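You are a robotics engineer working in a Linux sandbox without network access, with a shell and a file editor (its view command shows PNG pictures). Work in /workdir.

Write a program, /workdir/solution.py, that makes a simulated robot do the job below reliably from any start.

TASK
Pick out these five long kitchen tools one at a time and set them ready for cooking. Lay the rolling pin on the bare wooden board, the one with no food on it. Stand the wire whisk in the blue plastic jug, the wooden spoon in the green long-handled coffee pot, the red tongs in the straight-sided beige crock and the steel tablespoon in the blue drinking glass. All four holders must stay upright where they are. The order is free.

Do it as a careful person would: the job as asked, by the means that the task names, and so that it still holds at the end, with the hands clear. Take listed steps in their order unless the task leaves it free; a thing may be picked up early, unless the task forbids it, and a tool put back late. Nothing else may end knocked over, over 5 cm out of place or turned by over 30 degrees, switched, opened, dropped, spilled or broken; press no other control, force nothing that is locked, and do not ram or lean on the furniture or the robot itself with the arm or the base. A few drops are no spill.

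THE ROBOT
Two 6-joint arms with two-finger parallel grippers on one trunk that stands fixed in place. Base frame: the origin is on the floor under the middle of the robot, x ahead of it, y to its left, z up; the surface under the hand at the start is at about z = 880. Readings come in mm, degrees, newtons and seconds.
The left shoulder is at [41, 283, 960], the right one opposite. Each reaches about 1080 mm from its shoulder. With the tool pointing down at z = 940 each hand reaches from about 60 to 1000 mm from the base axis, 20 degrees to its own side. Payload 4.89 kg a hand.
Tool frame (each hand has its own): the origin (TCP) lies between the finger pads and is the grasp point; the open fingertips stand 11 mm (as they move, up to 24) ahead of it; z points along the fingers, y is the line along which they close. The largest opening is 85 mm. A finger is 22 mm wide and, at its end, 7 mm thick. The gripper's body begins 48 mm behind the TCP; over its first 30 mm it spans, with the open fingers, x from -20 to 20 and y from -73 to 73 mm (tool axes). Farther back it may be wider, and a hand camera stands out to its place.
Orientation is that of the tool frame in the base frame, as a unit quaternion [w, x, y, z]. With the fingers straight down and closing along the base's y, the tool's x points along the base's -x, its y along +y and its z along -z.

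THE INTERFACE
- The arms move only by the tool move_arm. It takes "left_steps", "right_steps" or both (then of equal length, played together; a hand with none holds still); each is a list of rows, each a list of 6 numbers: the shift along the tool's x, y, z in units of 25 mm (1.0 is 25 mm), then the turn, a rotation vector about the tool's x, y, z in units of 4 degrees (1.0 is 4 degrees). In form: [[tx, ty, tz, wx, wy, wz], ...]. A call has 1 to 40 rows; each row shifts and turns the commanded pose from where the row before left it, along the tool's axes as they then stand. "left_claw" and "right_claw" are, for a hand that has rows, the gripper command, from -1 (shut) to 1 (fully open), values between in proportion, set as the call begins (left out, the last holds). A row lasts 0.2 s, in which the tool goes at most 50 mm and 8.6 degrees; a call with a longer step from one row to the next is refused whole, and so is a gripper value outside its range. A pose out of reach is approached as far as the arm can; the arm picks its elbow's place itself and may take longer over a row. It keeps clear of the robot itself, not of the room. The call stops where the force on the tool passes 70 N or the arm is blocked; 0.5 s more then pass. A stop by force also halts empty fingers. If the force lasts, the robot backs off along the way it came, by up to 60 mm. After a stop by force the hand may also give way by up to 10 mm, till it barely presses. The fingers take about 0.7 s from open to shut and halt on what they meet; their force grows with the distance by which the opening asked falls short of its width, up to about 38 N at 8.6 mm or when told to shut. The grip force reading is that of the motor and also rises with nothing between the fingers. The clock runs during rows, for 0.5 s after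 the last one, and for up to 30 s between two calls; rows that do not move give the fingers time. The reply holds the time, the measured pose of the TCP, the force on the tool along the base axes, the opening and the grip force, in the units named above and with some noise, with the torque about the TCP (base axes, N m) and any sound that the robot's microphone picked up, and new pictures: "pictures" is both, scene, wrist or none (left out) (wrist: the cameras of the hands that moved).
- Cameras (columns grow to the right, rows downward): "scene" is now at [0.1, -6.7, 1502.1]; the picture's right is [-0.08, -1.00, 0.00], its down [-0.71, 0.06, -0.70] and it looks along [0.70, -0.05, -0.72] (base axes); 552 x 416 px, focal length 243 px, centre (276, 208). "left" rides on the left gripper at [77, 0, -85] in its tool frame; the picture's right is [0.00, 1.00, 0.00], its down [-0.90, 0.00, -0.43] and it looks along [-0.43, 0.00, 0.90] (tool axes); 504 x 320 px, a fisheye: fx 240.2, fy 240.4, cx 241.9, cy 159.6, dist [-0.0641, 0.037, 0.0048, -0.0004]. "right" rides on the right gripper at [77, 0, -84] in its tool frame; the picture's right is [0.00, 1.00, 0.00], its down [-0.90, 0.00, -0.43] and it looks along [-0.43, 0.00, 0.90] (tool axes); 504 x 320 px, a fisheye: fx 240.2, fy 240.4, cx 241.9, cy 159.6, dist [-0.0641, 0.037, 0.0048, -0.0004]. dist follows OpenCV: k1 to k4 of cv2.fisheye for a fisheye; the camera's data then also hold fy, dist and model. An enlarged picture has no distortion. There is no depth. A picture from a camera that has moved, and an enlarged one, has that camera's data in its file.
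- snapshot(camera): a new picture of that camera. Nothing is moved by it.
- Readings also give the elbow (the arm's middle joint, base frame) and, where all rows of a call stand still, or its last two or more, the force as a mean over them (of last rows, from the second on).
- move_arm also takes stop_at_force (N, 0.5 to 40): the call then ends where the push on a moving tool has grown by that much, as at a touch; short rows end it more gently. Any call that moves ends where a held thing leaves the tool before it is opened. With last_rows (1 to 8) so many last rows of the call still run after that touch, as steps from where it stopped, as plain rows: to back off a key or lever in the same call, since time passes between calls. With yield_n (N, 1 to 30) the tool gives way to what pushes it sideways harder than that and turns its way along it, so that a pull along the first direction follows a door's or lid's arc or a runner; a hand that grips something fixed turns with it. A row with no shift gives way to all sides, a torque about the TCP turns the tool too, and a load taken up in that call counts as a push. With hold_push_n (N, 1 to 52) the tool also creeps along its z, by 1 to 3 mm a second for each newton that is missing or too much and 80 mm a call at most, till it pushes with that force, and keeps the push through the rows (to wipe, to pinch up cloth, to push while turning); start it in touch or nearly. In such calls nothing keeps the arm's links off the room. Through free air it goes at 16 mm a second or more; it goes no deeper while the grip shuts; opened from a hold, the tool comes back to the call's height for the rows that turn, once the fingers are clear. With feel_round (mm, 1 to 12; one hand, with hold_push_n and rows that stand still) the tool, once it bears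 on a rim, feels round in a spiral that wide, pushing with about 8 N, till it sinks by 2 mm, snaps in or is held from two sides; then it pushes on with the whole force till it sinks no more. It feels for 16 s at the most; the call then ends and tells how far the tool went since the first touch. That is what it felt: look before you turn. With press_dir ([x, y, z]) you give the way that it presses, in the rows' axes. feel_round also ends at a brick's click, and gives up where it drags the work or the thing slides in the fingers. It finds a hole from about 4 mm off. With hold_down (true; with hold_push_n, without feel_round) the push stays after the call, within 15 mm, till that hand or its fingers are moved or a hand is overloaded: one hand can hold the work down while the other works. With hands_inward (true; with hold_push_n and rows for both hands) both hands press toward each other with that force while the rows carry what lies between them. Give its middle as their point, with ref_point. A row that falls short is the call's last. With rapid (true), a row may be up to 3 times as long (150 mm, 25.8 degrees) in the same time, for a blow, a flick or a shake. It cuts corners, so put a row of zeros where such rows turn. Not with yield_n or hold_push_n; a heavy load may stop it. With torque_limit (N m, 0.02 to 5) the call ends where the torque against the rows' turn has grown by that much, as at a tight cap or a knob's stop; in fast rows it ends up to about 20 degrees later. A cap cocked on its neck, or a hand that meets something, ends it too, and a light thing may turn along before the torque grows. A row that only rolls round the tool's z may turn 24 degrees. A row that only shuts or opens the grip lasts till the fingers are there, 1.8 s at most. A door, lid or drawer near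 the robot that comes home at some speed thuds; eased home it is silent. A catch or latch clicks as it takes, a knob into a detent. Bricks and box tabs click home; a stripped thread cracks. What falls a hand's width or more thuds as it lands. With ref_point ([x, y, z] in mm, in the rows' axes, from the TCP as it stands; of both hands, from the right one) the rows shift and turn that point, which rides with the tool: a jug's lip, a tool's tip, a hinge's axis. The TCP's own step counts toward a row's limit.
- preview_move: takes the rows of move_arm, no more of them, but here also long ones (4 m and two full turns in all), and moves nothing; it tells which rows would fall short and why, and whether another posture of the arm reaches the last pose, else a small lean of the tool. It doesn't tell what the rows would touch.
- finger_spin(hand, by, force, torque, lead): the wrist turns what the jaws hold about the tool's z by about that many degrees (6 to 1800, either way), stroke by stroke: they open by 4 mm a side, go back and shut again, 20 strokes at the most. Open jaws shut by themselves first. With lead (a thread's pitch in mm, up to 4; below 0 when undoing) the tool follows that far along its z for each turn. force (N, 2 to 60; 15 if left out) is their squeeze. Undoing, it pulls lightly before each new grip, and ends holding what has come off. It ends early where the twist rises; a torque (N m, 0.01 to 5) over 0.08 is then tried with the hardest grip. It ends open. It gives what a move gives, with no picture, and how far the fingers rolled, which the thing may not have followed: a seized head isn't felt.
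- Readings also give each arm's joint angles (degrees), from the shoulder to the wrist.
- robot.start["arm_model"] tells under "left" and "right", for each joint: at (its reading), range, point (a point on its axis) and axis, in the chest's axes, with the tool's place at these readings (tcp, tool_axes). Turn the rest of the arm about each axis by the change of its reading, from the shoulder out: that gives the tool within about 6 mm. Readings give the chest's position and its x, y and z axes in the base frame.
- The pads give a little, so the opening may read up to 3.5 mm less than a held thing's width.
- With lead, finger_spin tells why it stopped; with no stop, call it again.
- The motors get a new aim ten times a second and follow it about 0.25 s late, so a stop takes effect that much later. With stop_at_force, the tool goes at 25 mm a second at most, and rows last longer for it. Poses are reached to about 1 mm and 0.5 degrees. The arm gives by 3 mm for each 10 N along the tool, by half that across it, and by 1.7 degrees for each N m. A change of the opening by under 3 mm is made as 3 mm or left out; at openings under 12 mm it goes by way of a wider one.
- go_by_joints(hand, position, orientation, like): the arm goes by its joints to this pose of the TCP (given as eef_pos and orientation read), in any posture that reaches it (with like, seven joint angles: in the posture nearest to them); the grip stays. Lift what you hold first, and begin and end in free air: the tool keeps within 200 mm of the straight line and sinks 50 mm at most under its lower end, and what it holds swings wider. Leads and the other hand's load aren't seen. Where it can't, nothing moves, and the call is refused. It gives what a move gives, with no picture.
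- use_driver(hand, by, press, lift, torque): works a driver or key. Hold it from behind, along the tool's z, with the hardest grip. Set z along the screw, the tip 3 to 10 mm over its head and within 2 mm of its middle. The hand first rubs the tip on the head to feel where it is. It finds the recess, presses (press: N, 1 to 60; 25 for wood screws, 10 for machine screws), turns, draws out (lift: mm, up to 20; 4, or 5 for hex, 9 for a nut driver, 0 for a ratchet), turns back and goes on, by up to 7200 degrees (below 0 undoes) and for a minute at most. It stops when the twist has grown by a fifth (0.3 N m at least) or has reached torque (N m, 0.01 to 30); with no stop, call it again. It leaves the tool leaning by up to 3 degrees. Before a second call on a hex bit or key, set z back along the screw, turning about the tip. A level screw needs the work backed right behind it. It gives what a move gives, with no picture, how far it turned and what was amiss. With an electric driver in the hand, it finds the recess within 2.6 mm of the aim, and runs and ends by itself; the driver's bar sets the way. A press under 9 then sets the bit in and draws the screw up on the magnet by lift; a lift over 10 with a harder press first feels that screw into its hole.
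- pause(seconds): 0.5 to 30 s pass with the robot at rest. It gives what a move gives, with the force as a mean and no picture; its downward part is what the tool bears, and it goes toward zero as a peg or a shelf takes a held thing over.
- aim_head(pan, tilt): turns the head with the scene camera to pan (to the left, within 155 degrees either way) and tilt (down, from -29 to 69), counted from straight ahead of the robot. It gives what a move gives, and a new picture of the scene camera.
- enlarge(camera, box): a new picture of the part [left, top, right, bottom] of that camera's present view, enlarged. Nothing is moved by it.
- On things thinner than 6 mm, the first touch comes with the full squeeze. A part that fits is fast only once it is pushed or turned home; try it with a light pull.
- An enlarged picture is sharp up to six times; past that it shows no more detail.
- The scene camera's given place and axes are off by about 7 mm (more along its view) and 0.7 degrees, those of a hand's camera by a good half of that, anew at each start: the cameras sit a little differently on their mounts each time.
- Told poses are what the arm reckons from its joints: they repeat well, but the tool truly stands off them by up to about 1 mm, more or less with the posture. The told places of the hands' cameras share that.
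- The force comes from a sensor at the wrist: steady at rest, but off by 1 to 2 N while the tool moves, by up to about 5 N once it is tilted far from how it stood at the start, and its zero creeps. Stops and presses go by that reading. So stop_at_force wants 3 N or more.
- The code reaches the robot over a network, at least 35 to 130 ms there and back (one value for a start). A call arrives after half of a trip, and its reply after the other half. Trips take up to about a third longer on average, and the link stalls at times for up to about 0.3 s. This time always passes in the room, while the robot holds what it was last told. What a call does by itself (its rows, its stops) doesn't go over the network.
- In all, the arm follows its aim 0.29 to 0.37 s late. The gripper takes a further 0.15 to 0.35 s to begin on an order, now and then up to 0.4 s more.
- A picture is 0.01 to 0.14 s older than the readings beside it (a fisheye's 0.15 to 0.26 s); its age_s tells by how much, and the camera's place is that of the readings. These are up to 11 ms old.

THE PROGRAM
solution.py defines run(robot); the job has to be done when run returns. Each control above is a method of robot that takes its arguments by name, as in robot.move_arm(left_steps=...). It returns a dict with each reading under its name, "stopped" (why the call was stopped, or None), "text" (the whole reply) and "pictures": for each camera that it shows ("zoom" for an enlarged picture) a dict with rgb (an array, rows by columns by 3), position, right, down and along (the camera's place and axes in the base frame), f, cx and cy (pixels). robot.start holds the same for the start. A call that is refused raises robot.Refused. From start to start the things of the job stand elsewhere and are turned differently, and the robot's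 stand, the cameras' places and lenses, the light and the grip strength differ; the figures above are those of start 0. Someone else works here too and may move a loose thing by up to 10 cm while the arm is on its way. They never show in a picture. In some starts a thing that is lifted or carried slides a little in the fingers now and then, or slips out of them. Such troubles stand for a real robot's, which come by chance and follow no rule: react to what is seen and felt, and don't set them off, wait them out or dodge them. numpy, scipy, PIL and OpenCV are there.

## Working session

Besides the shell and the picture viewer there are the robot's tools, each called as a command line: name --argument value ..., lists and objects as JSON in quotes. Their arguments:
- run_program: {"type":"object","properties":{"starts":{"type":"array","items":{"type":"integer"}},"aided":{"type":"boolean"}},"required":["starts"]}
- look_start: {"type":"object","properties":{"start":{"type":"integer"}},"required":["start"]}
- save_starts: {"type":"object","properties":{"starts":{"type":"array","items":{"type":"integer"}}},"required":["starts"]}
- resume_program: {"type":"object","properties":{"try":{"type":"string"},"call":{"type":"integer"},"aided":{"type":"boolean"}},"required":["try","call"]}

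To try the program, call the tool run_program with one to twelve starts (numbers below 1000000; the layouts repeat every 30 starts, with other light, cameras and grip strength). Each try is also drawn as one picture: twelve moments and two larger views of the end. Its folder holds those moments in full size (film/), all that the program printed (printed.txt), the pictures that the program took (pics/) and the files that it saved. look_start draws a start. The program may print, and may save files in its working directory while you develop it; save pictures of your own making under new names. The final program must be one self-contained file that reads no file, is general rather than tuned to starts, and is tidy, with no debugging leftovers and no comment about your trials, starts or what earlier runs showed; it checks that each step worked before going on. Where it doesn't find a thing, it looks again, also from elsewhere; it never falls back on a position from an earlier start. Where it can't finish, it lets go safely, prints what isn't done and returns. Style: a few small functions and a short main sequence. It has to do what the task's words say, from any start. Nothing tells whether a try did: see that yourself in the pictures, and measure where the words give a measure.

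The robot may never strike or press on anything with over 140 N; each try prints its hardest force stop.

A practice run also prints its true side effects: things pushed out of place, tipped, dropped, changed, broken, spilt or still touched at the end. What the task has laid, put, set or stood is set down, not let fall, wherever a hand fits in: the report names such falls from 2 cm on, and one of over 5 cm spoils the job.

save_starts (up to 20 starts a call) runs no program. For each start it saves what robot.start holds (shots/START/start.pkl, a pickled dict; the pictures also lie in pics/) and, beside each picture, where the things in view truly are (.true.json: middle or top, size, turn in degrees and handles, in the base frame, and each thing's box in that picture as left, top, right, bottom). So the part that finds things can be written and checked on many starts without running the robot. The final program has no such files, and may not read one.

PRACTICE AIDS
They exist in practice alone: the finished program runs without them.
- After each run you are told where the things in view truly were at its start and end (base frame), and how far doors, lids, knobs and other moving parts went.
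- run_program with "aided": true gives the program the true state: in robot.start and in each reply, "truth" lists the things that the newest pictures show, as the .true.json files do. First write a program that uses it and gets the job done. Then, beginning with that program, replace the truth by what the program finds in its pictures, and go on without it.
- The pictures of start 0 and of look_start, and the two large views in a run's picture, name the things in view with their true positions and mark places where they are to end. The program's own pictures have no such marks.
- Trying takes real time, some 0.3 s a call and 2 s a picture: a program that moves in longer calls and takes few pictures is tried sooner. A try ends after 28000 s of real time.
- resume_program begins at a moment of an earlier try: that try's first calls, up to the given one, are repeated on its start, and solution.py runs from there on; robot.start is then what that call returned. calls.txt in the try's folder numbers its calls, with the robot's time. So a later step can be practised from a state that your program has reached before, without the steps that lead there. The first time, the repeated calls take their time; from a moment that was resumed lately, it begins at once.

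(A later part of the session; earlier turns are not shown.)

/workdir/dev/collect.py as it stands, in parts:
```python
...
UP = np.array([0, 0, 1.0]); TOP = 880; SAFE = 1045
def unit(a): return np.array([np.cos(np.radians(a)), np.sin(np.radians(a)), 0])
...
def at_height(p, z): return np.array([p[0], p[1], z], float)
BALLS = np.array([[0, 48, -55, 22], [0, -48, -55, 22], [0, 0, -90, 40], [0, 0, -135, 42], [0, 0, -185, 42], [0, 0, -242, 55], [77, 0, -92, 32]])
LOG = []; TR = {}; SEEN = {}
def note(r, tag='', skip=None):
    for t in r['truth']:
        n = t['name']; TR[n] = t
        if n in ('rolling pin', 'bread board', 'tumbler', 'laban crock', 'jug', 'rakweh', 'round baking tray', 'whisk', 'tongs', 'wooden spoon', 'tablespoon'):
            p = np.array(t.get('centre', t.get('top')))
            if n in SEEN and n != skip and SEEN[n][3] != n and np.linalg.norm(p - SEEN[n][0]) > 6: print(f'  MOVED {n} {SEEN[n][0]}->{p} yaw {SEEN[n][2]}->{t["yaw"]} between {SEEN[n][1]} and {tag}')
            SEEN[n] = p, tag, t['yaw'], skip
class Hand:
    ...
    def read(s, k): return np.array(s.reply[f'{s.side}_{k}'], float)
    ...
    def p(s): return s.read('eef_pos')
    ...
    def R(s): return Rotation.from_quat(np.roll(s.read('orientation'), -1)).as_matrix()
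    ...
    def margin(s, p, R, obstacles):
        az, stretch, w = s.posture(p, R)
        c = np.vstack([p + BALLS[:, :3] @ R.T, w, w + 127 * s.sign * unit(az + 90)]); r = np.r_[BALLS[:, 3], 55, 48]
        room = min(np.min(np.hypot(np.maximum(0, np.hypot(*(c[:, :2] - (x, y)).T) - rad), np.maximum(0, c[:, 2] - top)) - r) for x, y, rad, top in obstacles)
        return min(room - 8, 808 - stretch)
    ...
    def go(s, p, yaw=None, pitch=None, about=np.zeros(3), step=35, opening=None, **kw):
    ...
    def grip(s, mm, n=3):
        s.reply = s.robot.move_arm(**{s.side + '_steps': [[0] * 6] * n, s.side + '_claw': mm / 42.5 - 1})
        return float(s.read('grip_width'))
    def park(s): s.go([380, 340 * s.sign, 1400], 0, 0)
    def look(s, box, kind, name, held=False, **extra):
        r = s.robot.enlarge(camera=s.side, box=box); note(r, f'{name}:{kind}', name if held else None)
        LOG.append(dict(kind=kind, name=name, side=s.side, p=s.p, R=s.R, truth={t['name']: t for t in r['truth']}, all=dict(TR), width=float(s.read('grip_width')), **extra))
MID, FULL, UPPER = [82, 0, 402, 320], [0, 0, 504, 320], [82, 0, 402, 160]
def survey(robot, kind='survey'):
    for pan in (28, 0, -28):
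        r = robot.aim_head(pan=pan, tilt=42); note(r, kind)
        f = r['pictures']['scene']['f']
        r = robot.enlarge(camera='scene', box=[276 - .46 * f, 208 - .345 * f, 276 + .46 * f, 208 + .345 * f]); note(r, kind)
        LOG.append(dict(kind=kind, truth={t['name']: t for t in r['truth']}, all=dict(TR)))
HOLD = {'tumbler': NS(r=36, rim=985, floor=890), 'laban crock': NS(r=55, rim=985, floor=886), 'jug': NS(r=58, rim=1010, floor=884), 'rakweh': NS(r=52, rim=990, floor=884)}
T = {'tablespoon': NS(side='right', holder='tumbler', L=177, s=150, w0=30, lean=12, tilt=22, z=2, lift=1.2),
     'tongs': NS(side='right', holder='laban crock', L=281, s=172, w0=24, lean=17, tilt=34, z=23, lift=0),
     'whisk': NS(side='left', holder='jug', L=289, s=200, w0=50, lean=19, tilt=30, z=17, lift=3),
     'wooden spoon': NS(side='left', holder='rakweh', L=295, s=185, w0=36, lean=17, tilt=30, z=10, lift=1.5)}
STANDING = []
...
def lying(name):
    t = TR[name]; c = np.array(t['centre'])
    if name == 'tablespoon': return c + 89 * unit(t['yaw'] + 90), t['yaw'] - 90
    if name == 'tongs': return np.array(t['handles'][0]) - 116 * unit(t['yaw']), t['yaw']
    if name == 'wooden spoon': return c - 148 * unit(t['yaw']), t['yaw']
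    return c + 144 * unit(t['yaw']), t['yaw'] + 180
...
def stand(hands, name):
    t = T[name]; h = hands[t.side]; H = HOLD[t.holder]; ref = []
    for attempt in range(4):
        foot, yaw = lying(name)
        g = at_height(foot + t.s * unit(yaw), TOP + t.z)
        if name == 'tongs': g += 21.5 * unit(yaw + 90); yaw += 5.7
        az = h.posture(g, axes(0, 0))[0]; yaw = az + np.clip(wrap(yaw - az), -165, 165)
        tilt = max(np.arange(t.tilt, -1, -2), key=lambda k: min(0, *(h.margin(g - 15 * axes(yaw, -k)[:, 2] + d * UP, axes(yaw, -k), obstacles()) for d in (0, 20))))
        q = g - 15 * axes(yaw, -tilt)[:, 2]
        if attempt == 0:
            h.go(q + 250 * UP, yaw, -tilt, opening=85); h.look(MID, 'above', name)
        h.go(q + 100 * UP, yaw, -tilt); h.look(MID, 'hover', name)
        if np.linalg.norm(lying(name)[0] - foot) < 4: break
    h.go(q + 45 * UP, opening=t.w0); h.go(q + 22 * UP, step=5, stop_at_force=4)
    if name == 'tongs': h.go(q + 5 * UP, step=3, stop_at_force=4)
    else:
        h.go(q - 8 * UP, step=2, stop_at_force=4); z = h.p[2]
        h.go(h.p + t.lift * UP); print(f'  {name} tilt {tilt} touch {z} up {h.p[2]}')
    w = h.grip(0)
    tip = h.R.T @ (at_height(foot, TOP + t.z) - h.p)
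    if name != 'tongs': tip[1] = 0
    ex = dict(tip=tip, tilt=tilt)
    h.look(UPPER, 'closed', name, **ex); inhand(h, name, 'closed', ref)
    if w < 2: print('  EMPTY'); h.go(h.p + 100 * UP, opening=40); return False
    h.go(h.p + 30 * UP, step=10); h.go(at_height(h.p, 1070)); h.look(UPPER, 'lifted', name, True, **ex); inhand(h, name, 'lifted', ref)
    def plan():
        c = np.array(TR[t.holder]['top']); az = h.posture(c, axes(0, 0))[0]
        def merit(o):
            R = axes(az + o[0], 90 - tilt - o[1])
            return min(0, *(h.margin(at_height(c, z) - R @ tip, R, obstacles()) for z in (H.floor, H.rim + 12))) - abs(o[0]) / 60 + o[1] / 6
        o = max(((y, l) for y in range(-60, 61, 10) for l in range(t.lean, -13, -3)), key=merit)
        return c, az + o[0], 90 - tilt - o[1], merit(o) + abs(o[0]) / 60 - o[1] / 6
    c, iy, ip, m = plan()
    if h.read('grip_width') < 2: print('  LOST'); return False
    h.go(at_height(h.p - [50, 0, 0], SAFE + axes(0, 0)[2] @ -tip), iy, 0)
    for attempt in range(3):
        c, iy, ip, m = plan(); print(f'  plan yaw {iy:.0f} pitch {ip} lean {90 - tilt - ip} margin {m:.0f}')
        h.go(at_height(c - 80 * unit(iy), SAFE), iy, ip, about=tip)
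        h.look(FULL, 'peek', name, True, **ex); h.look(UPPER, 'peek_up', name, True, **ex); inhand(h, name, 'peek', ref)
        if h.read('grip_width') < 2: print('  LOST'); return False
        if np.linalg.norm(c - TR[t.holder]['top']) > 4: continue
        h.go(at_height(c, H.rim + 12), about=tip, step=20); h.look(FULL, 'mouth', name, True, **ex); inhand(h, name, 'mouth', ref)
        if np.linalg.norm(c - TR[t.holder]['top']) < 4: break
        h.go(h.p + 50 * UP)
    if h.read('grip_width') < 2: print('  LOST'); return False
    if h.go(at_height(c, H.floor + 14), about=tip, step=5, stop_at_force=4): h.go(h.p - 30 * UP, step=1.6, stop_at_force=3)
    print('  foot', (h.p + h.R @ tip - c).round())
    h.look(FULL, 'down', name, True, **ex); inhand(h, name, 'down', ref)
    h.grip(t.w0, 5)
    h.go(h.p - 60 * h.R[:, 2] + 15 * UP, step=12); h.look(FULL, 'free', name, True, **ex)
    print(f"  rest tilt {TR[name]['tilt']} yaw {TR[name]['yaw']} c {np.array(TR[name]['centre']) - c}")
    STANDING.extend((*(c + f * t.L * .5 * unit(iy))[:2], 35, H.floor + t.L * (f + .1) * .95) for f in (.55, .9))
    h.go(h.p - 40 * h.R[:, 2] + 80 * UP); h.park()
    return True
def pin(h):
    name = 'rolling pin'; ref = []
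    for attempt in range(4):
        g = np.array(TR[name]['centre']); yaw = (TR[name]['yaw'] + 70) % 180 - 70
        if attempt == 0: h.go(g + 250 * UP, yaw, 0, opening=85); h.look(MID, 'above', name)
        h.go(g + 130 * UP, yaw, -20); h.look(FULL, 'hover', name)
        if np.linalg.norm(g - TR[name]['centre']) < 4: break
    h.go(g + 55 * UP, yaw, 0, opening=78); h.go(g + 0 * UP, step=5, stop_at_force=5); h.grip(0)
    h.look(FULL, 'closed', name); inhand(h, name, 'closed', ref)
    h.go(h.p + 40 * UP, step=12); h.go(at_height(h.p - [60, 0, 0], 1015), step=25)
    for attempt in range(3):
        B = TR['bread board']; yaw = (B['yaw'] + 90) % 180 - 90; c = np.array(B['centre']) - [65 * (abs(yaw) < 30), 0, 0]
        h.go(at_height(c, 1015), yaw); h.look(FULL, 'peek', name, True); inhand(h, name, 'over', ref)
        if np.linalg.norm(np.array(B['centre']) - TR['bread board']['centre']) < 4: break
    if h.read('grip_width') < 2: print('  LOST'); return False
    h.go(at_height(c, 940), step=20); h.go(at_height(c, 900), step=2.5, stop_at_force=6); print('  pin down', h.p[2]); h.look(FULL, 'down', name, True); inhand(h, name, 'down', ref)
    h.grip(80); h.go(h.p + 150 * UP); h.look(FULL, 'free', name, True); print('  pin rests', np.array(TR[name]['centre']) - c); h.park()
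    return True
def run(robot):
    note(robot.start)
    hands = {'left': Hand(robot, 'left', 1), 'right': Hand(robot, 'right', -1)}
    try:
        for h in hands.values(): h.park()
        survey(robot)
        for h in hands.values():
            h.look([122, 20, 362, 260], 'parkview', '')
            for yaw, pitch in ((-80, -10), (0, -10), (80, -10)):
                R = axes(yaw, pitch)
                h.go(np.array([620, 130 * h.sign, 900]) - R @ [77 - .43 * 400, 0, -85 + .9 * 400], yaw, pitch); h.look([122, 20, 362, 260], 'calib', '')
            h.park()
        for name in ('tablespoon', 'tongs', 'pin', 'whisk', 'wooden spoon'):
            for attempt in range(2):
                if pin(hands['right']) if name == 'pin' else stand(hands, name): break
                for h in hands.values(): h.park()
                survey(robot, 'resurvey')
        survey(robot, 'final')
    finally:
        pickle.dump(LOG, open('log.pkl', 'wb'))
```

View /workdir/view/a.png

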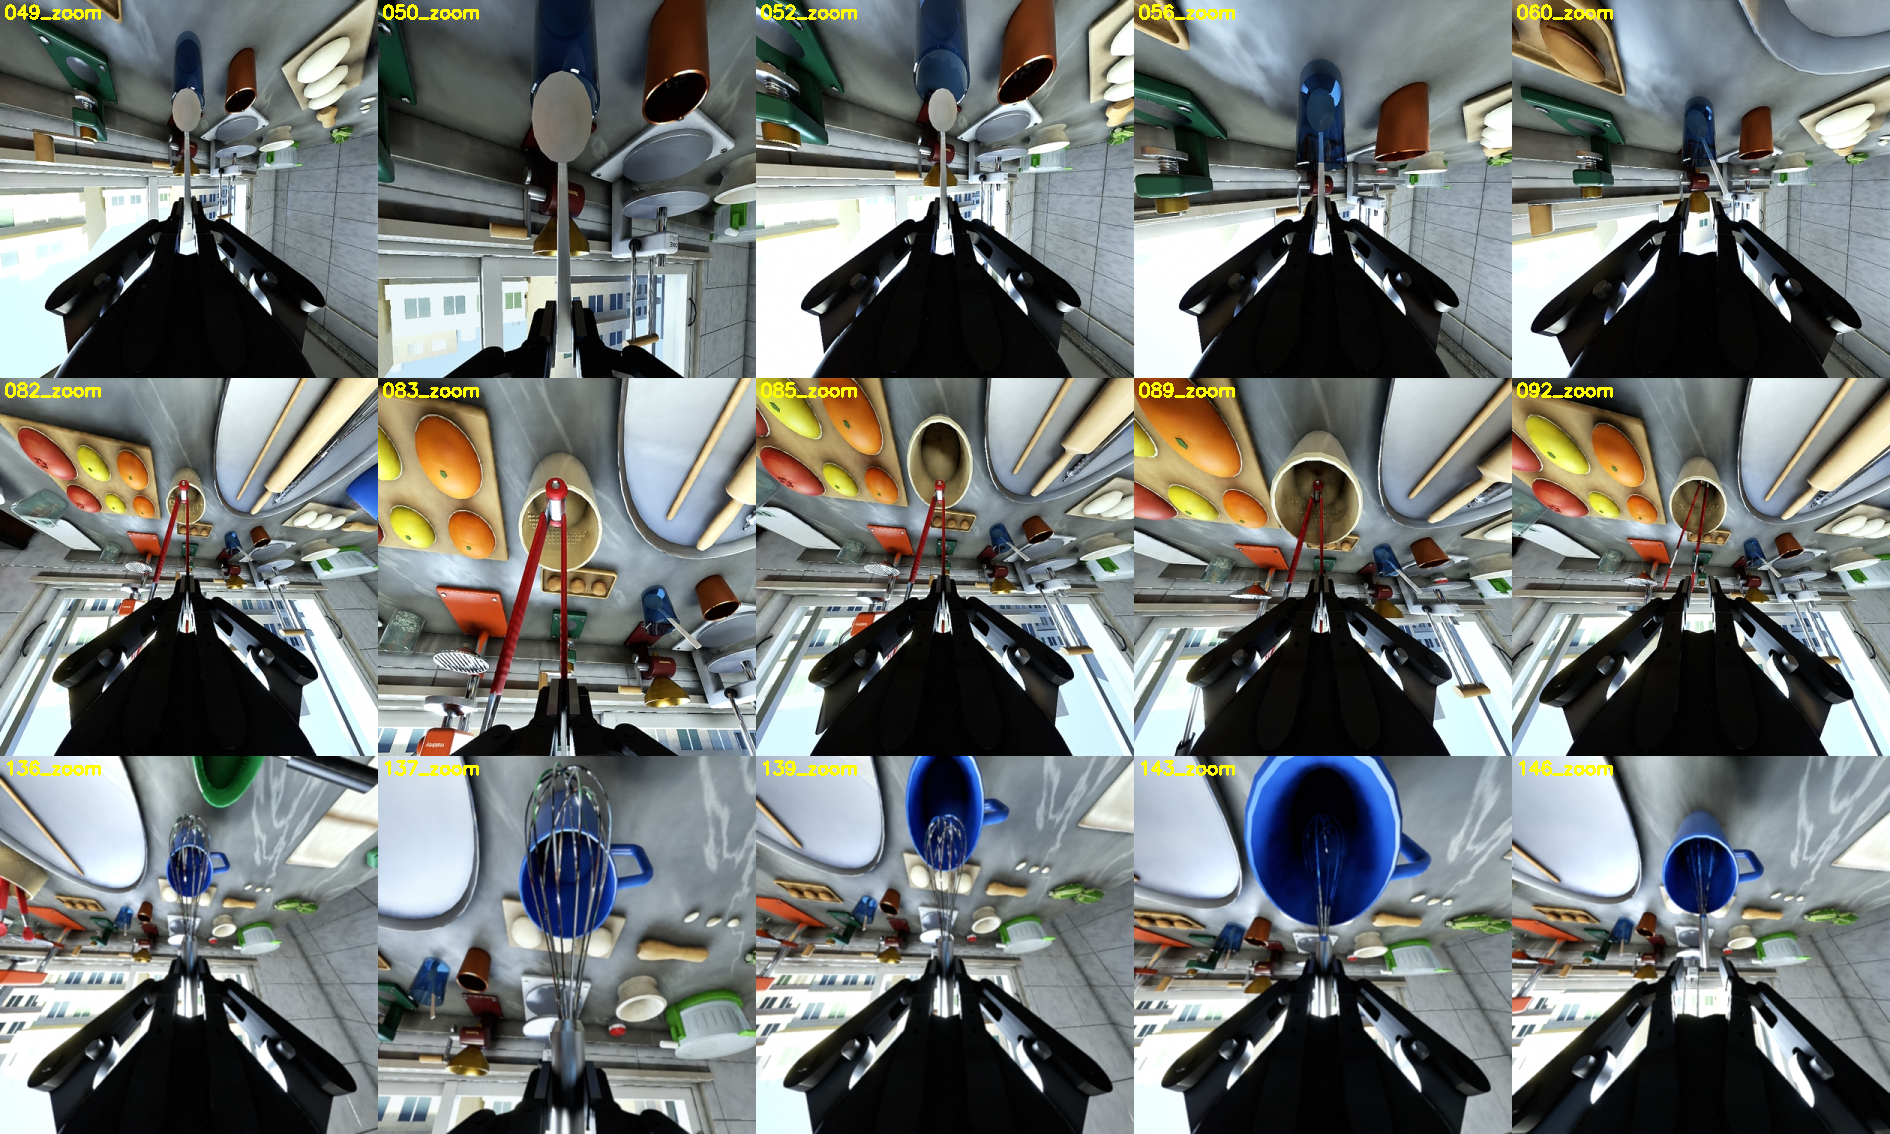

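```bash
cd /workdir; python3 - <<'E'
s=open('dev/collect.py').read()
s=s.replace("r = np.r_[BALLS[:, 3], 55, 48]","r = np.r_[BALLS[:, 3], 55, 60]")
s=s.replace("def park(s): s.go([380, 340 * s.sign, 1400], 0, 0)","def park(s): s.go([430, 300 * s.sign, 1370], 0, 22, opening=85, step=45)")
s=s.replace("MID, FULL, UPPER = [82, 0, 402, 320], [0, 0, 504, 320], [82, 0, 402, 160]","MID, FULL, UPPER, WIDE = [82, 0, 402, 320], [0, 0, 504, 320], [82, 0, 402, 160], [42, 0, 442, 80]\nHANDS = {}")
s=s.replace("""def survey(robot, kind='survey'):
    for pan in (28, 0, -28):
        r = robot.aim_head(pan=pan, tilt=42); note(r, kind)""","""def survey(robot, kind='survey', pans=(28, 0, -28)):
    for h in HANDS.values(): h.look([102, 0, 382, 200], kind + '_hand', '')
    for pan in pans:
        r = robot.aim_head(pan=pan, tilt=40); note(r, kind)""")
s=s.replace("lean=12, tilt=22, z=2, lift=1.2)","lean=11, f=6, tilt=32, z=2, lift=1.2)").replace("lean=17, tilt=34, z=23, lift=0)","lean=8, f=20, tilt=34, z=23, lift=0)")
s=s.replace("lean=19, tilt=30, z=17, lift=3)","lean=15, f=7, tilt=30, z=17, lift=3)").replace("s=185, w0=36, lean=17, tilt=30, z=10, lift=1.5)","s=190, w0=36, lean=7, f=19, tilt=28, z=10, lift=1)")
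s=s.replace("L=177, s=150","L=182, s=152").replace("c + 89 * unit","c + 90 * unit")
s=s.replace("if name == 'tongs': g += 21.5 * unit(yaw + 90); yaw += 5.7","if name == 'tongs': g += 22.5 * unit(yaw + 90); yaw += 6")
s=s.replace("h.go(q + 250 * UP, yaw, -tilt, opening=85); h.look(MID, 'above', name)","h.go(q + 280 * UP, yaw, -tilt, opening=85, step=45); h.look(MID, 'above', name)")
s=s.replace("h.go(h.p + 30 * UP, step=10); h.go(at_height(h.p, 1070))","h.go(h.p + 35 * UP + (7 * unit(yaw + 90) if name == 'tongs' else 0), step=8); h.go(at_height(h.p, 1070))")
s=s.replace("range(t.lean, -13, -3)","range(t.lean, -13, -2)")
s=s.replace("""        h.go(at_height(c - 80 * unit(iy), SAFE), iy, ip, about=tip)
        h.look(FULL, 'peek', name, True, **ex); h.look(UPPER, 'peek_up', name, True, **ex)""","""        h.go(at_height(c, SAFE), iy, ip, about=tip)
        h.look(WIDE, 'peek', name, True, **ex); h.look(UPPER, 'peek_up', name, True, **ex)""")
s=s.replace("h.look(FULL, 'mouth', name","h.look(WIDE, 'mouth', name")
s=s.replace("""    if h.go(at_height(c, H.floor + 14), about=tip, step=5, stop_at_force=4): h.go(h.p - 30 * UP, step=1.6, stop_at_force=3)
""","""    if h.go(at_height(c, H.floor + 16), about=tip, step=5, stop_at_force=4):
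        h.go(h.p + t.f * unit(iy) * (90 - tilt - ip > 0), step=4, stop_at_force=4); h.go(h.p - 35 * UP, step=1.6, stop_at_force=3)
""")
s=s.replace("h.look(FULL, 'down', name, True, **ex); inhand","h.look(UPPER, 'down', name, True, **ex); inhand")
s=s.replace("h.go(h.p - 60 * h.R[:, 2] + 15 * UP, step=12); h.look(FULL, 'free', name, True, **ex)","h.go(h.p - 50 * h.R[:, 2] + 10 * UP, step=12); h.go(h.p - 50 * h.R[:, 2] + 40 * UP, opening=85); h.look(MID, 'free', name, True, **ex)")
s=s.replace("h.go(h.p - 40 * h.R[:, 2] + 80 * UP); h.park()","h.go(h.p - 20 * h.R[:, 2] + 60 * UP); h.park()")
s=s.replace("STANDING.extend((*(c + f * t.L * .5 * unit(iy))[:2], 35,","STANDING.extend((*(c + f * t.L * .3 * unit(iy))[:2], 35,")
s=s.replace("h.go(g + 250 * UP, yaw, 0, opening=85); h.look(MID, 'above', name)","h.go(g + 280 * UP, yaw, -15, opening=85, step=45); h.look(MID, 'above', name)")
s=s.replace("h.go(g + 130 * UP, yaw, -20); h.look(FULL, 'hover', name)","h.go(g + 130 * UP, yaw, -15); h.look([42, 0, 442, 320], 'hover', name)")
s=s.replace("opening=78); h.go(g + 0 * UP, step=5, stop_at_force=5); h.grip(0)","opening=69); h.go(g - 5 * UP, step=5, stop_at_force=5); h.grip(0)")
s=s.replace("h.look(FULL, 'closed', name); inhand","h.look(UPPER, 'closed', name); inhand")
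s=s.replace("h.go(at_height(c, 1015), yaw); h.look(FULL, 'peek', name, True); inhand","h.go(at_height(c, 1015), yaw); h.look(FULL, 'peek', name, True); survey(h.robot, 'board', [-35]); inhand")
s=s.replace("if h.read('grip_width') < 2: print('  LOST'); return False\n    h.go(at_height(c, 940)","if h.read('grip_width') < 40: print('  LOST'); return False\n    h.go(at_height(c, 935)")
s=s.replace("at_height(c, 900), step=2.5, stop_at_force=6); print('  pin down', h.p[2]); h.look(FULL, 'down', name, True); inhand","at_height(c, 900), step=2.5, stop_at_force=6); print('  pin down', h.p[2]); inhand")
s=s.replace("h.grip(80); h.go(h.p + 150 * UP); h.look(FULL, 'free', name, True)","h.grip(70); h.go(h.p + 60 * UP); h.go(h.p + 180 * UP, pitch=-15, opening=85); h.look(MID, 'free', name, True)")
a=s.index('def run(robot):')
s=s[:a]+'''def run(robot):
    note(robot.start)
    HANDS.update({'left': Hand(robot, 'left', 1), 'right': Hand(robot, 'right', -1)}); hands = HANDS
    try:
        for h in hands.values(): h.park()
        survey(robot)
        for name in ('tablespoon', 'tongs', 'pin', 'whisk', 'wooden spoon'):
            for attempt in range(3):
                if pin(hands['right']) if name == 'pin' else stand(hands, name): break
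                for h in hands.values(): h.go(at_height(h.p, 1250)); h.park()
                survey(robot, 'resurvey')
            if name == 'pin': survey(robot, 'mid', [0, -28])
        survey(robot, 'final')
    finally:
        pickle.dump(LOG, open('log.pkl', 'wb'))
'''
open('dev/collect.py','w').write(s); open('solution.py','w').write(s)
E
python3 -c "import ast;ast.parse(open('/workdir/solution.py').read())"
```

```text
(no output)
```

run_program --starts '[72,31,54]' --aided true

```text
start 72: the program ran to its end; ended at 276 s after 162 calls; force stops 0; side effects: none; picture: runs/013_start72/film.png
truly, at the start (base frame, mm): rolling pin middle [665.0, 70.0, 915.0], turned 180.0 degrees; bread board middle [570.0, -357.0, 886.0], turned -92.0 degrees; tablespoon middle [634.0, -175.0, 883.0], turned 90.0 degrees; tumbler top [1018.0, 82.0, 890.0], turned 121.0 degrees; tongs middle [704.0, -16.0, 905.0], turned 177.0 degrees; laban crock top [850.0, -180.0, 886.0], turned 90.0 degrees; whisk middle [700.0, 145.0, 911.0], turned 180.0 degrees; jug top [733.0, 389.0, 884.0], turned 103.0 degrees; wooden spoon middle [700.0, 1.0, 892.0], turned -179.0 degrees; rakweh top [586.0, 418.0, 884.0], turned 90.0 degrees; coffee pot middle [586.0, 487.0, 955.0], turned 90.0 degrees; round baking tray middle [700.0, 70.0, 894.0], turned 90.0 degrees; measuring jug middle [727.0, 413.0, 945.0], turned 103.0 degrees; yoghurt crock middle [850.0, -180.0, 933.0], turned 90.0 degrees; orange half middle [823.0, -325.0, 915.0], turned 90.0 degrees; dough ball middle [870.0, 325.0, 909.0], turned 90.0 degrees
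truly, at the end (base frame, mm): rolling pin middle [570.0, -357.0, 920.0], turned -92.0 degrees; bread board middle [570.0, -357.0, 886.0], turned -92.0 degrees; tablespoon middle [998.0, 75.0, 968.0], turned 124.0 degrees; tumbler top [1018.0, 82.0, 890.0], turned 121.0 degrees; tongs middle [901.0, -172.0, 1004.0], turned -13.0 degrees; laban crock top [851.0, -180.0, 886.0], turned 89.0 degrees; whisk middle [765.0, 397.0, 1007.0], turned -166.0 degrees; jug top [732.0, 389.0, 884.0], turned 103.0 degrees; wooden spoon middle [630.0, 431.0, 1004.0], turned 18.0 degrees; rakweh top [586.0, 418.0, 884.0], turned 90.0 degrees
truly, parts that move: coffee mill crank turns from 0 (shut) to 360 (open) degrees: 0 at the start, 0 to 0 on the way, 0 at the end; nutcracker crank turns from 0 (shut) to 1080 (open) degrees: 0 at the start, 0 to 0 on the way, 0 at the end; nutcracker ram slides from 0 (shut) to 31 (open) mm: 0 at the start, 0 to 0 on the way, 0 at the end; citrus press ram slides from 0 (shut) to 75 (open) mm: -0 at the start, -0 to -0 on the way, -0 at the end
  tablespoon tilt 24 touch 905.6 up 906.9
  tablespoon closed: t=23.8 w=11.1 F=21.8 [53. -0. 48.]
  plan yaw 11 pitch 71 lean -5 margin 0
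  SLID tablespoon peek: t=36.1 w=10.8 F=21.3 [48. -0. 49.]
  foot [ 1.  0. -6.]
  rest tilt 118 yaw 124.0 c [-20.  -7.  78.]
  tongs closed: t=78.7 w=3.9 F=18.7 [ 19.  -6.  31.  47. -16.  48.]
  plan yaw 8 pitch 48 lean 8 margin 0
  foot [20.  3. -2.]
  rest tilt 53 yaw -13.0 c [ 51.   8. 118.]
  rolling pin closed: t=131.0 w=54.9 F=21.7 [   0.   -0.   -5. -170.    0.    1.]
  pin down 915.4
  SLID rolling pin down: t=145.5 w=54.9 F=22.1 [  -0.   -2. -105. -169.   -1.  -98.]
  pin rests [ 0.  0. 34.]
  whisk tilt 30 touch 907.7 up 910.7
  whisk closed: t=175.3 w=20.1 F=22.1 [ 55.  -1.  32. -20.  -0.   3.]
  plan yaw 9 pitch 45 lean 15 margin 0
  foot [11.  2. -4.]
  rest tilt 62 yaw -166.0 c [ 32.   8. 123.]
  wooden spoon tilt 28 touch 909.5 up 910.5
  wooden spoon closed: t=230.2 w=10.8 F=21.3 [35. -0. 40. 87. -0. 69.]
  plan yaw 15 pitch 55 lean 7 margin 0
  foot [20.  5.  2.]
  rest tilt 52 yaw 18.0 c [ 44.  13. 120.]

start 31: the program ran to its end; ended at 282 s after 162 calls; force stops 0; side effects: none; picture: runs/013_start31/film.png
truly, at the start (base frame, mm): rolling pin middle [665.0, 20.0, 915.0], turned -180.0 degrees; bread board middle [630.0, -350.0, 886.0], turned -180.0 degrees; tablespoon middle [578.0, -240.0, 883.0], turned 90.0 degrees; tumbler top [1011.0, 52.0, 890.0], turned -106.0 degrees; tongs middle [704.0, -66.0, 904.0], turned 177.0 degrees; laban crock top [850.0, -230.0, 886.0], turned 90.0 degrees; whisk middle [708.0, 101.0, 911.0], turned -1.0 degrees; jug top [740.0, 320.0, 884.0], turned 90.0 degrees; wooden spoon middle [700.0, -49.0, 892.0], turned -179.0 degrees; coffee pot middle [558.0, 421.0, 955.0], turned -102.0 degrees; yoghurt crock middle [850.0, -230.0, 933.0], turned 90.0 degrees; orange half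 middle [823.0, -375.0, 915.0], turned 90.0 degrees; measuring jug middle [740.0, 345.0, 945.0], turned 90.0 degrees; lemon half middle [823.0, -470.0, 911.0], turned 90.0 degrees; orange half middle [917.0, -375.0, 915.0], turned 90.0 degrees; round baking tray middle [700.0, 20.0, 894.0], turned 90.0 degrees
truly, at the end (base frame, mm): rolling pin middle [565.0, -350.0, 920.0], turned 180.0 degrees; bread board middle [630.0, -350.0, 886.0], turned -180.0 degrees; tablespoon middle [1019.0, 31.0, 971.0], turned 113.0 degrees; tumbler top [1011.0, 52.0, 890.0], turned -106.0 degrees; tongs middle [900.0, -225.0, 1004.0], turned -14.0 degrees; laban crock top [850.0, -230.0, 886.0], turned 90.0 degrees; whisk middle [775.0, 316.0, 1007.0], turned 180.0 degrees; jug top [740.0, 320.0, 884.0], turned 90.0 degrees; wooden spoon middle [617.0, 498.0, 1005.0], turned 14.0 degrees; rakweh top [572.0, 488.0, 884.0], turned -102.0 degrees
truly, parts that move: coffee mill crank turns from 0 (shut) to 360 (open) degrees: 0 at the start, 0 to 0 on the way, 0 at the end; nutcracker crank turns from 0 (shut) to 1080 (open) degrees: 0 at the start, 0 to 0 on the way, 0 at the end; nutcracker ram slides from 0 (shut) to 31 (open) mm: 0 at the start, 0 to 0 on the way, 0 at the end; dough press lever turns from 0 (shut) to 85 (open) degrees: -0 at the start, -0 to -0 on the way, -0 at the end; citrus press ram slides from 0 (shut) to 75 (open) mm: -0 at the start, -0 to -0 on the way, -0 at the end; dough press ram slides from 0 (shut) to 86 (open) mm: -0 at the start, -0 to -0 on the way, -0 at the end
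  tablespoon tilt 32 touch 905.9 up 906.6
  tablespoon closed: t=24.1 w=10.6 F=39.9 [47.  0. 56.]
  plan yaw 19 pitch 59 lean -1 margin 0
  foot [-1.  0. -2.]
  rest tilt 90 yaw 113.0 c [  8. -21.  81.]
  tongs closed: t=78.7 w=4.2 F=36.4 [ 19.  -6.  31.  48. -17.  49.]
  plan yaw 4 pitch 48 lean 8 margin 0
  SLID tongs mouth: t=96.6 w=4.2 F=36.6 [ 23.  -5.  34.  51. -17.  52.]
  foot [20.  2. 11.]
  rest tilt 53 yaw -14.0 c [ 50.   5. 118.]
  rolling pin closed: t=129.7 w=54.7 F=39.6 [   1.    0.   -6. -169.   -0.   -0.]
  pin down 913.9
  SLID rolling pin down: t=143.5 w=54.7 F=39.2 [  -3.   -1. -105. -173.   -1.  -97.]
  pin rests [ 0.  0. 34.]
  whisk tilt 30 touch 906.9 up 909.9
  whisk closed: t=175.8 w=20.1 F=39.8 [ 55.  -1.  30. -21.   0.   2.]
  plan yaw 3 pitch 45 lean 15 margin 0
  foot [ 5.  1. -5.]
  rest tilt 62 yaw 180.0 c [ 35.  -4. 123.]
  wooden spoon tilt 28 touch 908.6 up 909.8
  wooden spoon closed: t=236.2 w=10.6 F=39.6 [35.  0. 39. 86.  0. 69.]
  plan yaw 23 pitch 55 lean 7 margin 0
  SLID wooden spoon peek: t=254.2 w=10.6 F=39.6 [32. -0. 39. 85.  1. 69.]
  foot [18.  6. -0.]
  rest tilt 57 yaw 14.0 c [ 45.  10. 121.]

start 54: the program ran to its end; ended at 278 s after 162 calls; force stops 0; side effects: none; picture: runs/013_start54/film.png
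truly, at the start (base frame, mm): rolling pin middle [615.0, -30.0, 915.0], turned 180.0 degrees; bread board middle [614.0, -512.0, 886.0], turned 95.0 degrees; tablespoon middle [473.0, -347.0, 883.0], turned 165.0 degrees; tumbler top [913.0, -58.0, 890.0], turned -113.0 degrees; tongs middle [654.0, -116.0, 905.0], turned 177.0 degrees; whisk middle [650.0, 45.0, 911.0], turned 180.0 degrees; jug top [664.0, 258.0, 884.0], turned 91.0 degrees; wooden spoon middle [650.0, -99.0, 892.0], turned -179.0 degrees; rakweh top [540.0, 270.0, 884.0], turned 90.0 degrees; coffee pot middle [540.0, 339.0, 955.0], turned 90.0 degrees; yoghurt crock middle [800.0, -280.0, 933.0], turned 90.0 degrees; round baking tray middle [650.0, -30.0, 894.0], turned 90.0 degrees; orange half middle [773.0, -425.0, 915.0], turned 90.0 degrees; measuring jug middle [664.0, 283.0, 945.0], turned 91.0 degrees
truly, at the end (base frame, mm): rolling pin middle [614.0, -513.0, 920.0], turned 95.0 degrees; bread board middle [614.0, -512.0, 886.0], turned 95.0 degrees; tablespoon middle [939.0, -53.0, 976.0], turned 112.0 degrees; tumbler top [913.0, -58.0, 890.0], turned -113.0 degrees; tongs middle [852.0, -275.0, 1009.0], turned -26.0 degrees; whisk middle [697.0, 261.0, 1007.0], turned -176.0 degrees; jug top [663.0, 258.0, 884.0], turned 91.0 degrees; wooden spoon middle [583.0, 253.0, 1004.0], turned -19.0 degrees; rakweh top [540.0, 270.0, 884.0], turned 90.0 degrees
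truly, parts that move: right bowl cupboard door turns from 0 (shut) to 100 (open) degrees: 0 at the start, 0 to 0 on the way, 0 at the end; coffee mill crank turns from 0 (shut) to 360 (open) degrees: 0 at the start, 0 to 0 on the way, 0 at the end; nutcracker crank turns from 0 (shut) to 1080 (open) degrees: 0 at the start, 0 to 0 on the way, 0 at the end; nutcracker ram slides from 0 (shut) to 31 (open) mm: 0 at the start, 0 to 0 on the way, 0 at the end; citrus press ram slides from 0 (shut) to 75 (open) mm: -0 at the start, -0 to -0 on the way, -0 at the end; dough press lever turns from 0 (shut) to 85 (open) degrees: -0 at the start, -0 to -0 on the way, -0 at the end
  tablespoon tilt 32 touch 905.6 up 906.7
  tablespoon closed: t=25.7 w=10.8 F=34.6 [47.  1. 56.]
  plan yaw 15 pitch 47 lean 11 margin 0
  foot [ 5.  2. -2.]
  rest tilt 74 yaw 112.0 c [26.  5. 86.]
  MOVED wooden spoon [650. -99. 892.]->[651. -92. 892.] yaw -179.0->179.0 between tongs:hover and tongs:closed
  tongs closed: t=81.5 w=4.0 F=30.9 [ 18.  -6.  31.  46. -17.  49.]
  MOVED rolling pin [615. -30. 915.]->[615. -17. 915.] yaw 180.0->-178.0 between tongs:closed and tongs:lifted
  plan yaw 0 pitch 48 lean 8 margin 0
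  foot [22.  1. -2.]
  rest tilt 56 yaw -26.0 c [ 52.   5. 123.]
  rolling pin closed: t=134.2 w=54.8 F=34.7 [   0.   -0.   -5. -170.   -0.    0.]
  pin down 915.0
  SLID rolling pin down: t=148.9 w=54.8 F=34.4 [  -0.   -2. -106. -171.   -2.  -98.]
  pin rests [ 0. -1. 34.]
  whisk tilt 30 touch 907.4 up 910.2
  whisk closed: t=179.2 w=20.0 F=34.7 [ 55.  -2.  31. -21.  -0.   2.]
  plan yaw -3 pitch 45 lean 15 margin 0
  foot [ 6. -1. -4.]
  rest tilt 62 yaw -176.0 c [ 33.   3. 123.]
  wooden spoon tilt 28 touch 909.1 up 909.4
  wooden spoon closed: t=233.3 w=10.8 F=35.4 [34. -0. 39. 85.  1. 69.]
  plan yaw -2 pitch 55 lean 7 margin 0
  foot [19. -1.  1.]
  rest tilt 60 yaw -19.0 c [ 43. -17. 120.]
```

```bash
cd /workdir
grep -n -i -E "open|rest|tilt|^[a-z]" runs/006_start0/printed.txt | cut -c1-170 | head -40
```

```text
1:tablespoon
4:  closed: t=21.4 w=10.8 F=37.9 ft=[ 0.7  0.9 -0.4] j=[  5.  26.   0.  90. 102.  94. -18.] c_hand=[52.  0. 38.] c=[567.0, -279.0, 884.0] yaw=113.0 tilt=0 z=[880.0, 887.0
5:  lifted: t=23.2 w=10.8 F=38.0 ft=[ 0.9  0.8 -1.1] j=[  5.  24.   0.  88.  99.  95. -18.] c_hand=[51.  0. 39.] c=[567.0, -279.0, 913.0] yaw=113.0 tilt=1 z=[909.0, 918.0
6:  high: t=25.0 w=10.8 F=38.1 ft=[ 0.8  0.5 -1.2] j=[  5.  20.   0.  74.  80.  95. -17.] c_hand=[51.  0. 39.] c=[567.0, -279.0, 1046.0] yaw=113.0 tilt=1 z=[1042.0, 1051.
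7:  turned: t=26.8 w=10.8 F=38.3 ft=[ 0.4  0.1 -0.7] j=[  3.   4.   0.  90.  94.  90. -31.] c_hand=[52.  0. 38.] c=[529.0, -285.0, 1081.0] yaw=125.0 tilt=16 z=[1054.0, 11
8:  over: t=32.6 w=10.8 F=37.6 ft=[-0.8 -1.8 -2.1] j=[ 15.  54.   0.  39. 162.  71.  -7.] c_hand=[52.  1. 38.] c=[967.0, 55.0, 1143.0] yaw=125.0 tilt=85 z=[1054.0, 1231.0
9:  in: t=38.7 w=10.8 F=37.5 ft=[-0.1 -1.9 -1.9] j=[ 15.  58.   0.  50. 176.  71.  -7.] c_hand=[52.  1. 38.] c=[968.0, 53.0, 1020.0] yaw=125.0 tilt=85 z=[932.0, 1108.0]
11:  down: t=43.9 w=10.8 F=38.0 ft=[-0.4 -1.3  0.2] j=[ 16.  61.   0.  42. 163.  73. -10.] c_hand=[52.  0. 39.] c=[976.0, 58.0, 976.0] yaw=125.0 tilt=76 z=[890.0, 1063.0]
13:  open: t=47.7 w=27.6 F=0.0 ft=[-0.3 -1.9 -1. ] j=[ 16.  61.   0.  42. 163.  74.  -9.] c_hand=[57. -5. 46.] c=[982.0, 56.0, 969.0] yaw=131.0 tilt=62 z=[888.0, 1050.0]
14:  clear: t=52.0 w=27.6 F=0.0 ft=[-0.1 -1.5 -1.3] j=[ 14.  41.   0.  55. 155.  71. -11.] c_hand=[163.  -5. 203.] c=[982.0, 56.0, 969.0] yaw=131.0 tilt=62 z=[888.0, 1050
15:  parked: t=58.5 w=27.6 F=0.1 ft=[0.6 0.5 0.1] j=[-45. -24.   0.  88.  63.  90. -45.] c_hand=[-634.  573.  313.] c=[982.0, 56.0, 969.0] yaw=131.0 tilt=62 z=[888.0, 105
17:left_eef_pos: [350.4, 520.2, 1280.5]
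18:left_orientation: [0.0, 0.0, 1.0, 0.0]
19:left_ft_force: [0.0, 0.2, -0.2]
20:left_moment: [-0.04, -0.01, 0.0]
21:left_grip_width: 85.2
22:left_grip_force: 0.0
23:left_
24:  closed: t=69.2 w=57.1 F=37.0 ft=[ 1.2  1.3 10.5] j=[ 31.  37.   0.  72. 110.  90.  32.] c_hand=[2. 0. 9.] h_hand=[-168.  -14.   16.] c=[614.0, 70.0, 915.0] yaw=175.0
26:left_eef_pos: [350.8, 520.3, 1280.3]
27:left_orientation: [0.0, 0.0, 1.0, 0.0]
28:left_ft_force: [0.1, 0.5, -0.1]
29:left_moment: [-0.08, 0.03, 0.01]
30:left_grip_width: 85.2
31:left_grip_force: 0.1
32:left_
33:  lifted: t=71.6 w=55.2 F=30.6 ft=[ 0.2  0.4 -4.8] j=[ 31.  35.   0.  67. 102.  90.  30.] c_hand=[ 3. -0. 10.] h_hand=[-167.    0.   13.] c=[613.0, 69.0, 969.0] yaw=-1
34:  over: t=76.0 w=55.2 F=30.4 ft=[ 0.9  0.1 -4.6] j=[-26.   2.   0. 111. 113.  90.  51.] c_hand=[ 3.  1. 10.] h_hand=[-168.    2.    2.] c=[547.0, -503.0, 981.0] yaw=10
36:  down: t=78.9 w=55.2 F=30.3 ft=[ 0.2  0.4 -1.9] j=[-26.   6.   0. 116. 123.  90.  50.] c_hand=[ 2. -0. 10.] h_hand=[-168.    1.   10.] c=[546.0, -504.0, 920.0] yaw=10
37:  clear: t=82.5 w=80.8 F=0.0 ft=[ 0.4 -0.5 -0.3] j=[-26.   0.   0. 107. 107.  90.  50.] c_hand=[  2.  -1. 109.] h_hand=[-168.    0.  110.] c=[546.0, -504.0, 920.0] yaw
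38:tongs
39:  down: t=97.2 w=54.8 F=0.2 ft=[ 0.1 -0.4  0.9] j=[ 22.  42.   0.  65. 106.  90.  26.] c_hand=[ 59. -14.  19.] h_hand=[27.  0. 18.] c=[653.0, -23.0, 903.0] yaw=176.0 t
40:  w36: t=99.0 w=35.5 F=0.0 ft=[ 0.1 -0.1  0.7] j=[ 22.  42.   0.  65. 106.  90.  26.] c_hand=[ 59. -14.  19.] h_hand=[27.  0. 18.] c=[653.0, -23.0, 903.0] yaw=176.0 ti
41:  w31: t=100.6 w=31.9 F=3.6 ft=[ 0.4 -0.2  1. ] j=[ 22.  42.   0.  65. 106.  90.  26.] c_hand=[ 60. -13.  20.] h_hand=[28.  1. 18.] c=[653.0, -22.0, 903.0] yaw=175.0 t
42:  w28: t=102.2 w=30.4 F=8.4 ft=[ 0.1 -0.4  1.4] j=[ 22.  42.   0.  65. 106.  90.  26.] c_hand=[ 60. -11.  20.] h_hand=[28.  2. 19.] c=[653.0, -20.0, 903.0] yaw=175.0 t
43:  light lift: t=104.2 w=30.4 F=8.1 ft=[ 0.1 -0.3 -1.3] j=[ 22.  40.   0.  62. 102.  90.  26.] c_hand=[ 59. -12.  28.] h_hand=[28.  2. 21.] c=[654.0, -21.0, 929.0] yaw=
44:  ws: t=104.2 w=30.4 F=8.1 ft=[ 0.1 -0.3 -1.3] j=[ 22.  40.   0.  62. 102.  90.  26.] c_hand=[60.  6. 62.] h_hand=[ 1.  9. 65.] c=[654.0, -3.0, 895.0] yaw=179.0 tilt=1
45:  closed: t=106.1 w=30.4 F=35.1 ft=[ 0.4 -0.3 -1. ] j=[ 22.  40.   0.  62. 102.  90.  26.] c_hand=[ 59. -12.  29.] h_hand=[28.  2. 22.] c=[654.0, -21.0, 928.0] yaw=175
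46:  lifted: t=107.9 w=30.0 F=34.0 ft=[ 0.2 -0.4 -1.4] j=[22. 39.  0. 60. 99. 90. 26.] c_hand=[ 57. -11.  37.] h_hand=[27.  3. 24.] c=[655.0, -20.0, 950.0] yaw=174.0 tilt
47:  high: t=109.5 w=30.0 F=34.5 ft=[-0.1 -0.2 -1.5] j=[22. 39.  0. 48. 87. 90. 26.] c_hand=[ 53. -12.  47.] h_hand=[27.  2. 28.] c=[660.0, -21.0, 1023.0] yaw=174.0 tilt=
```

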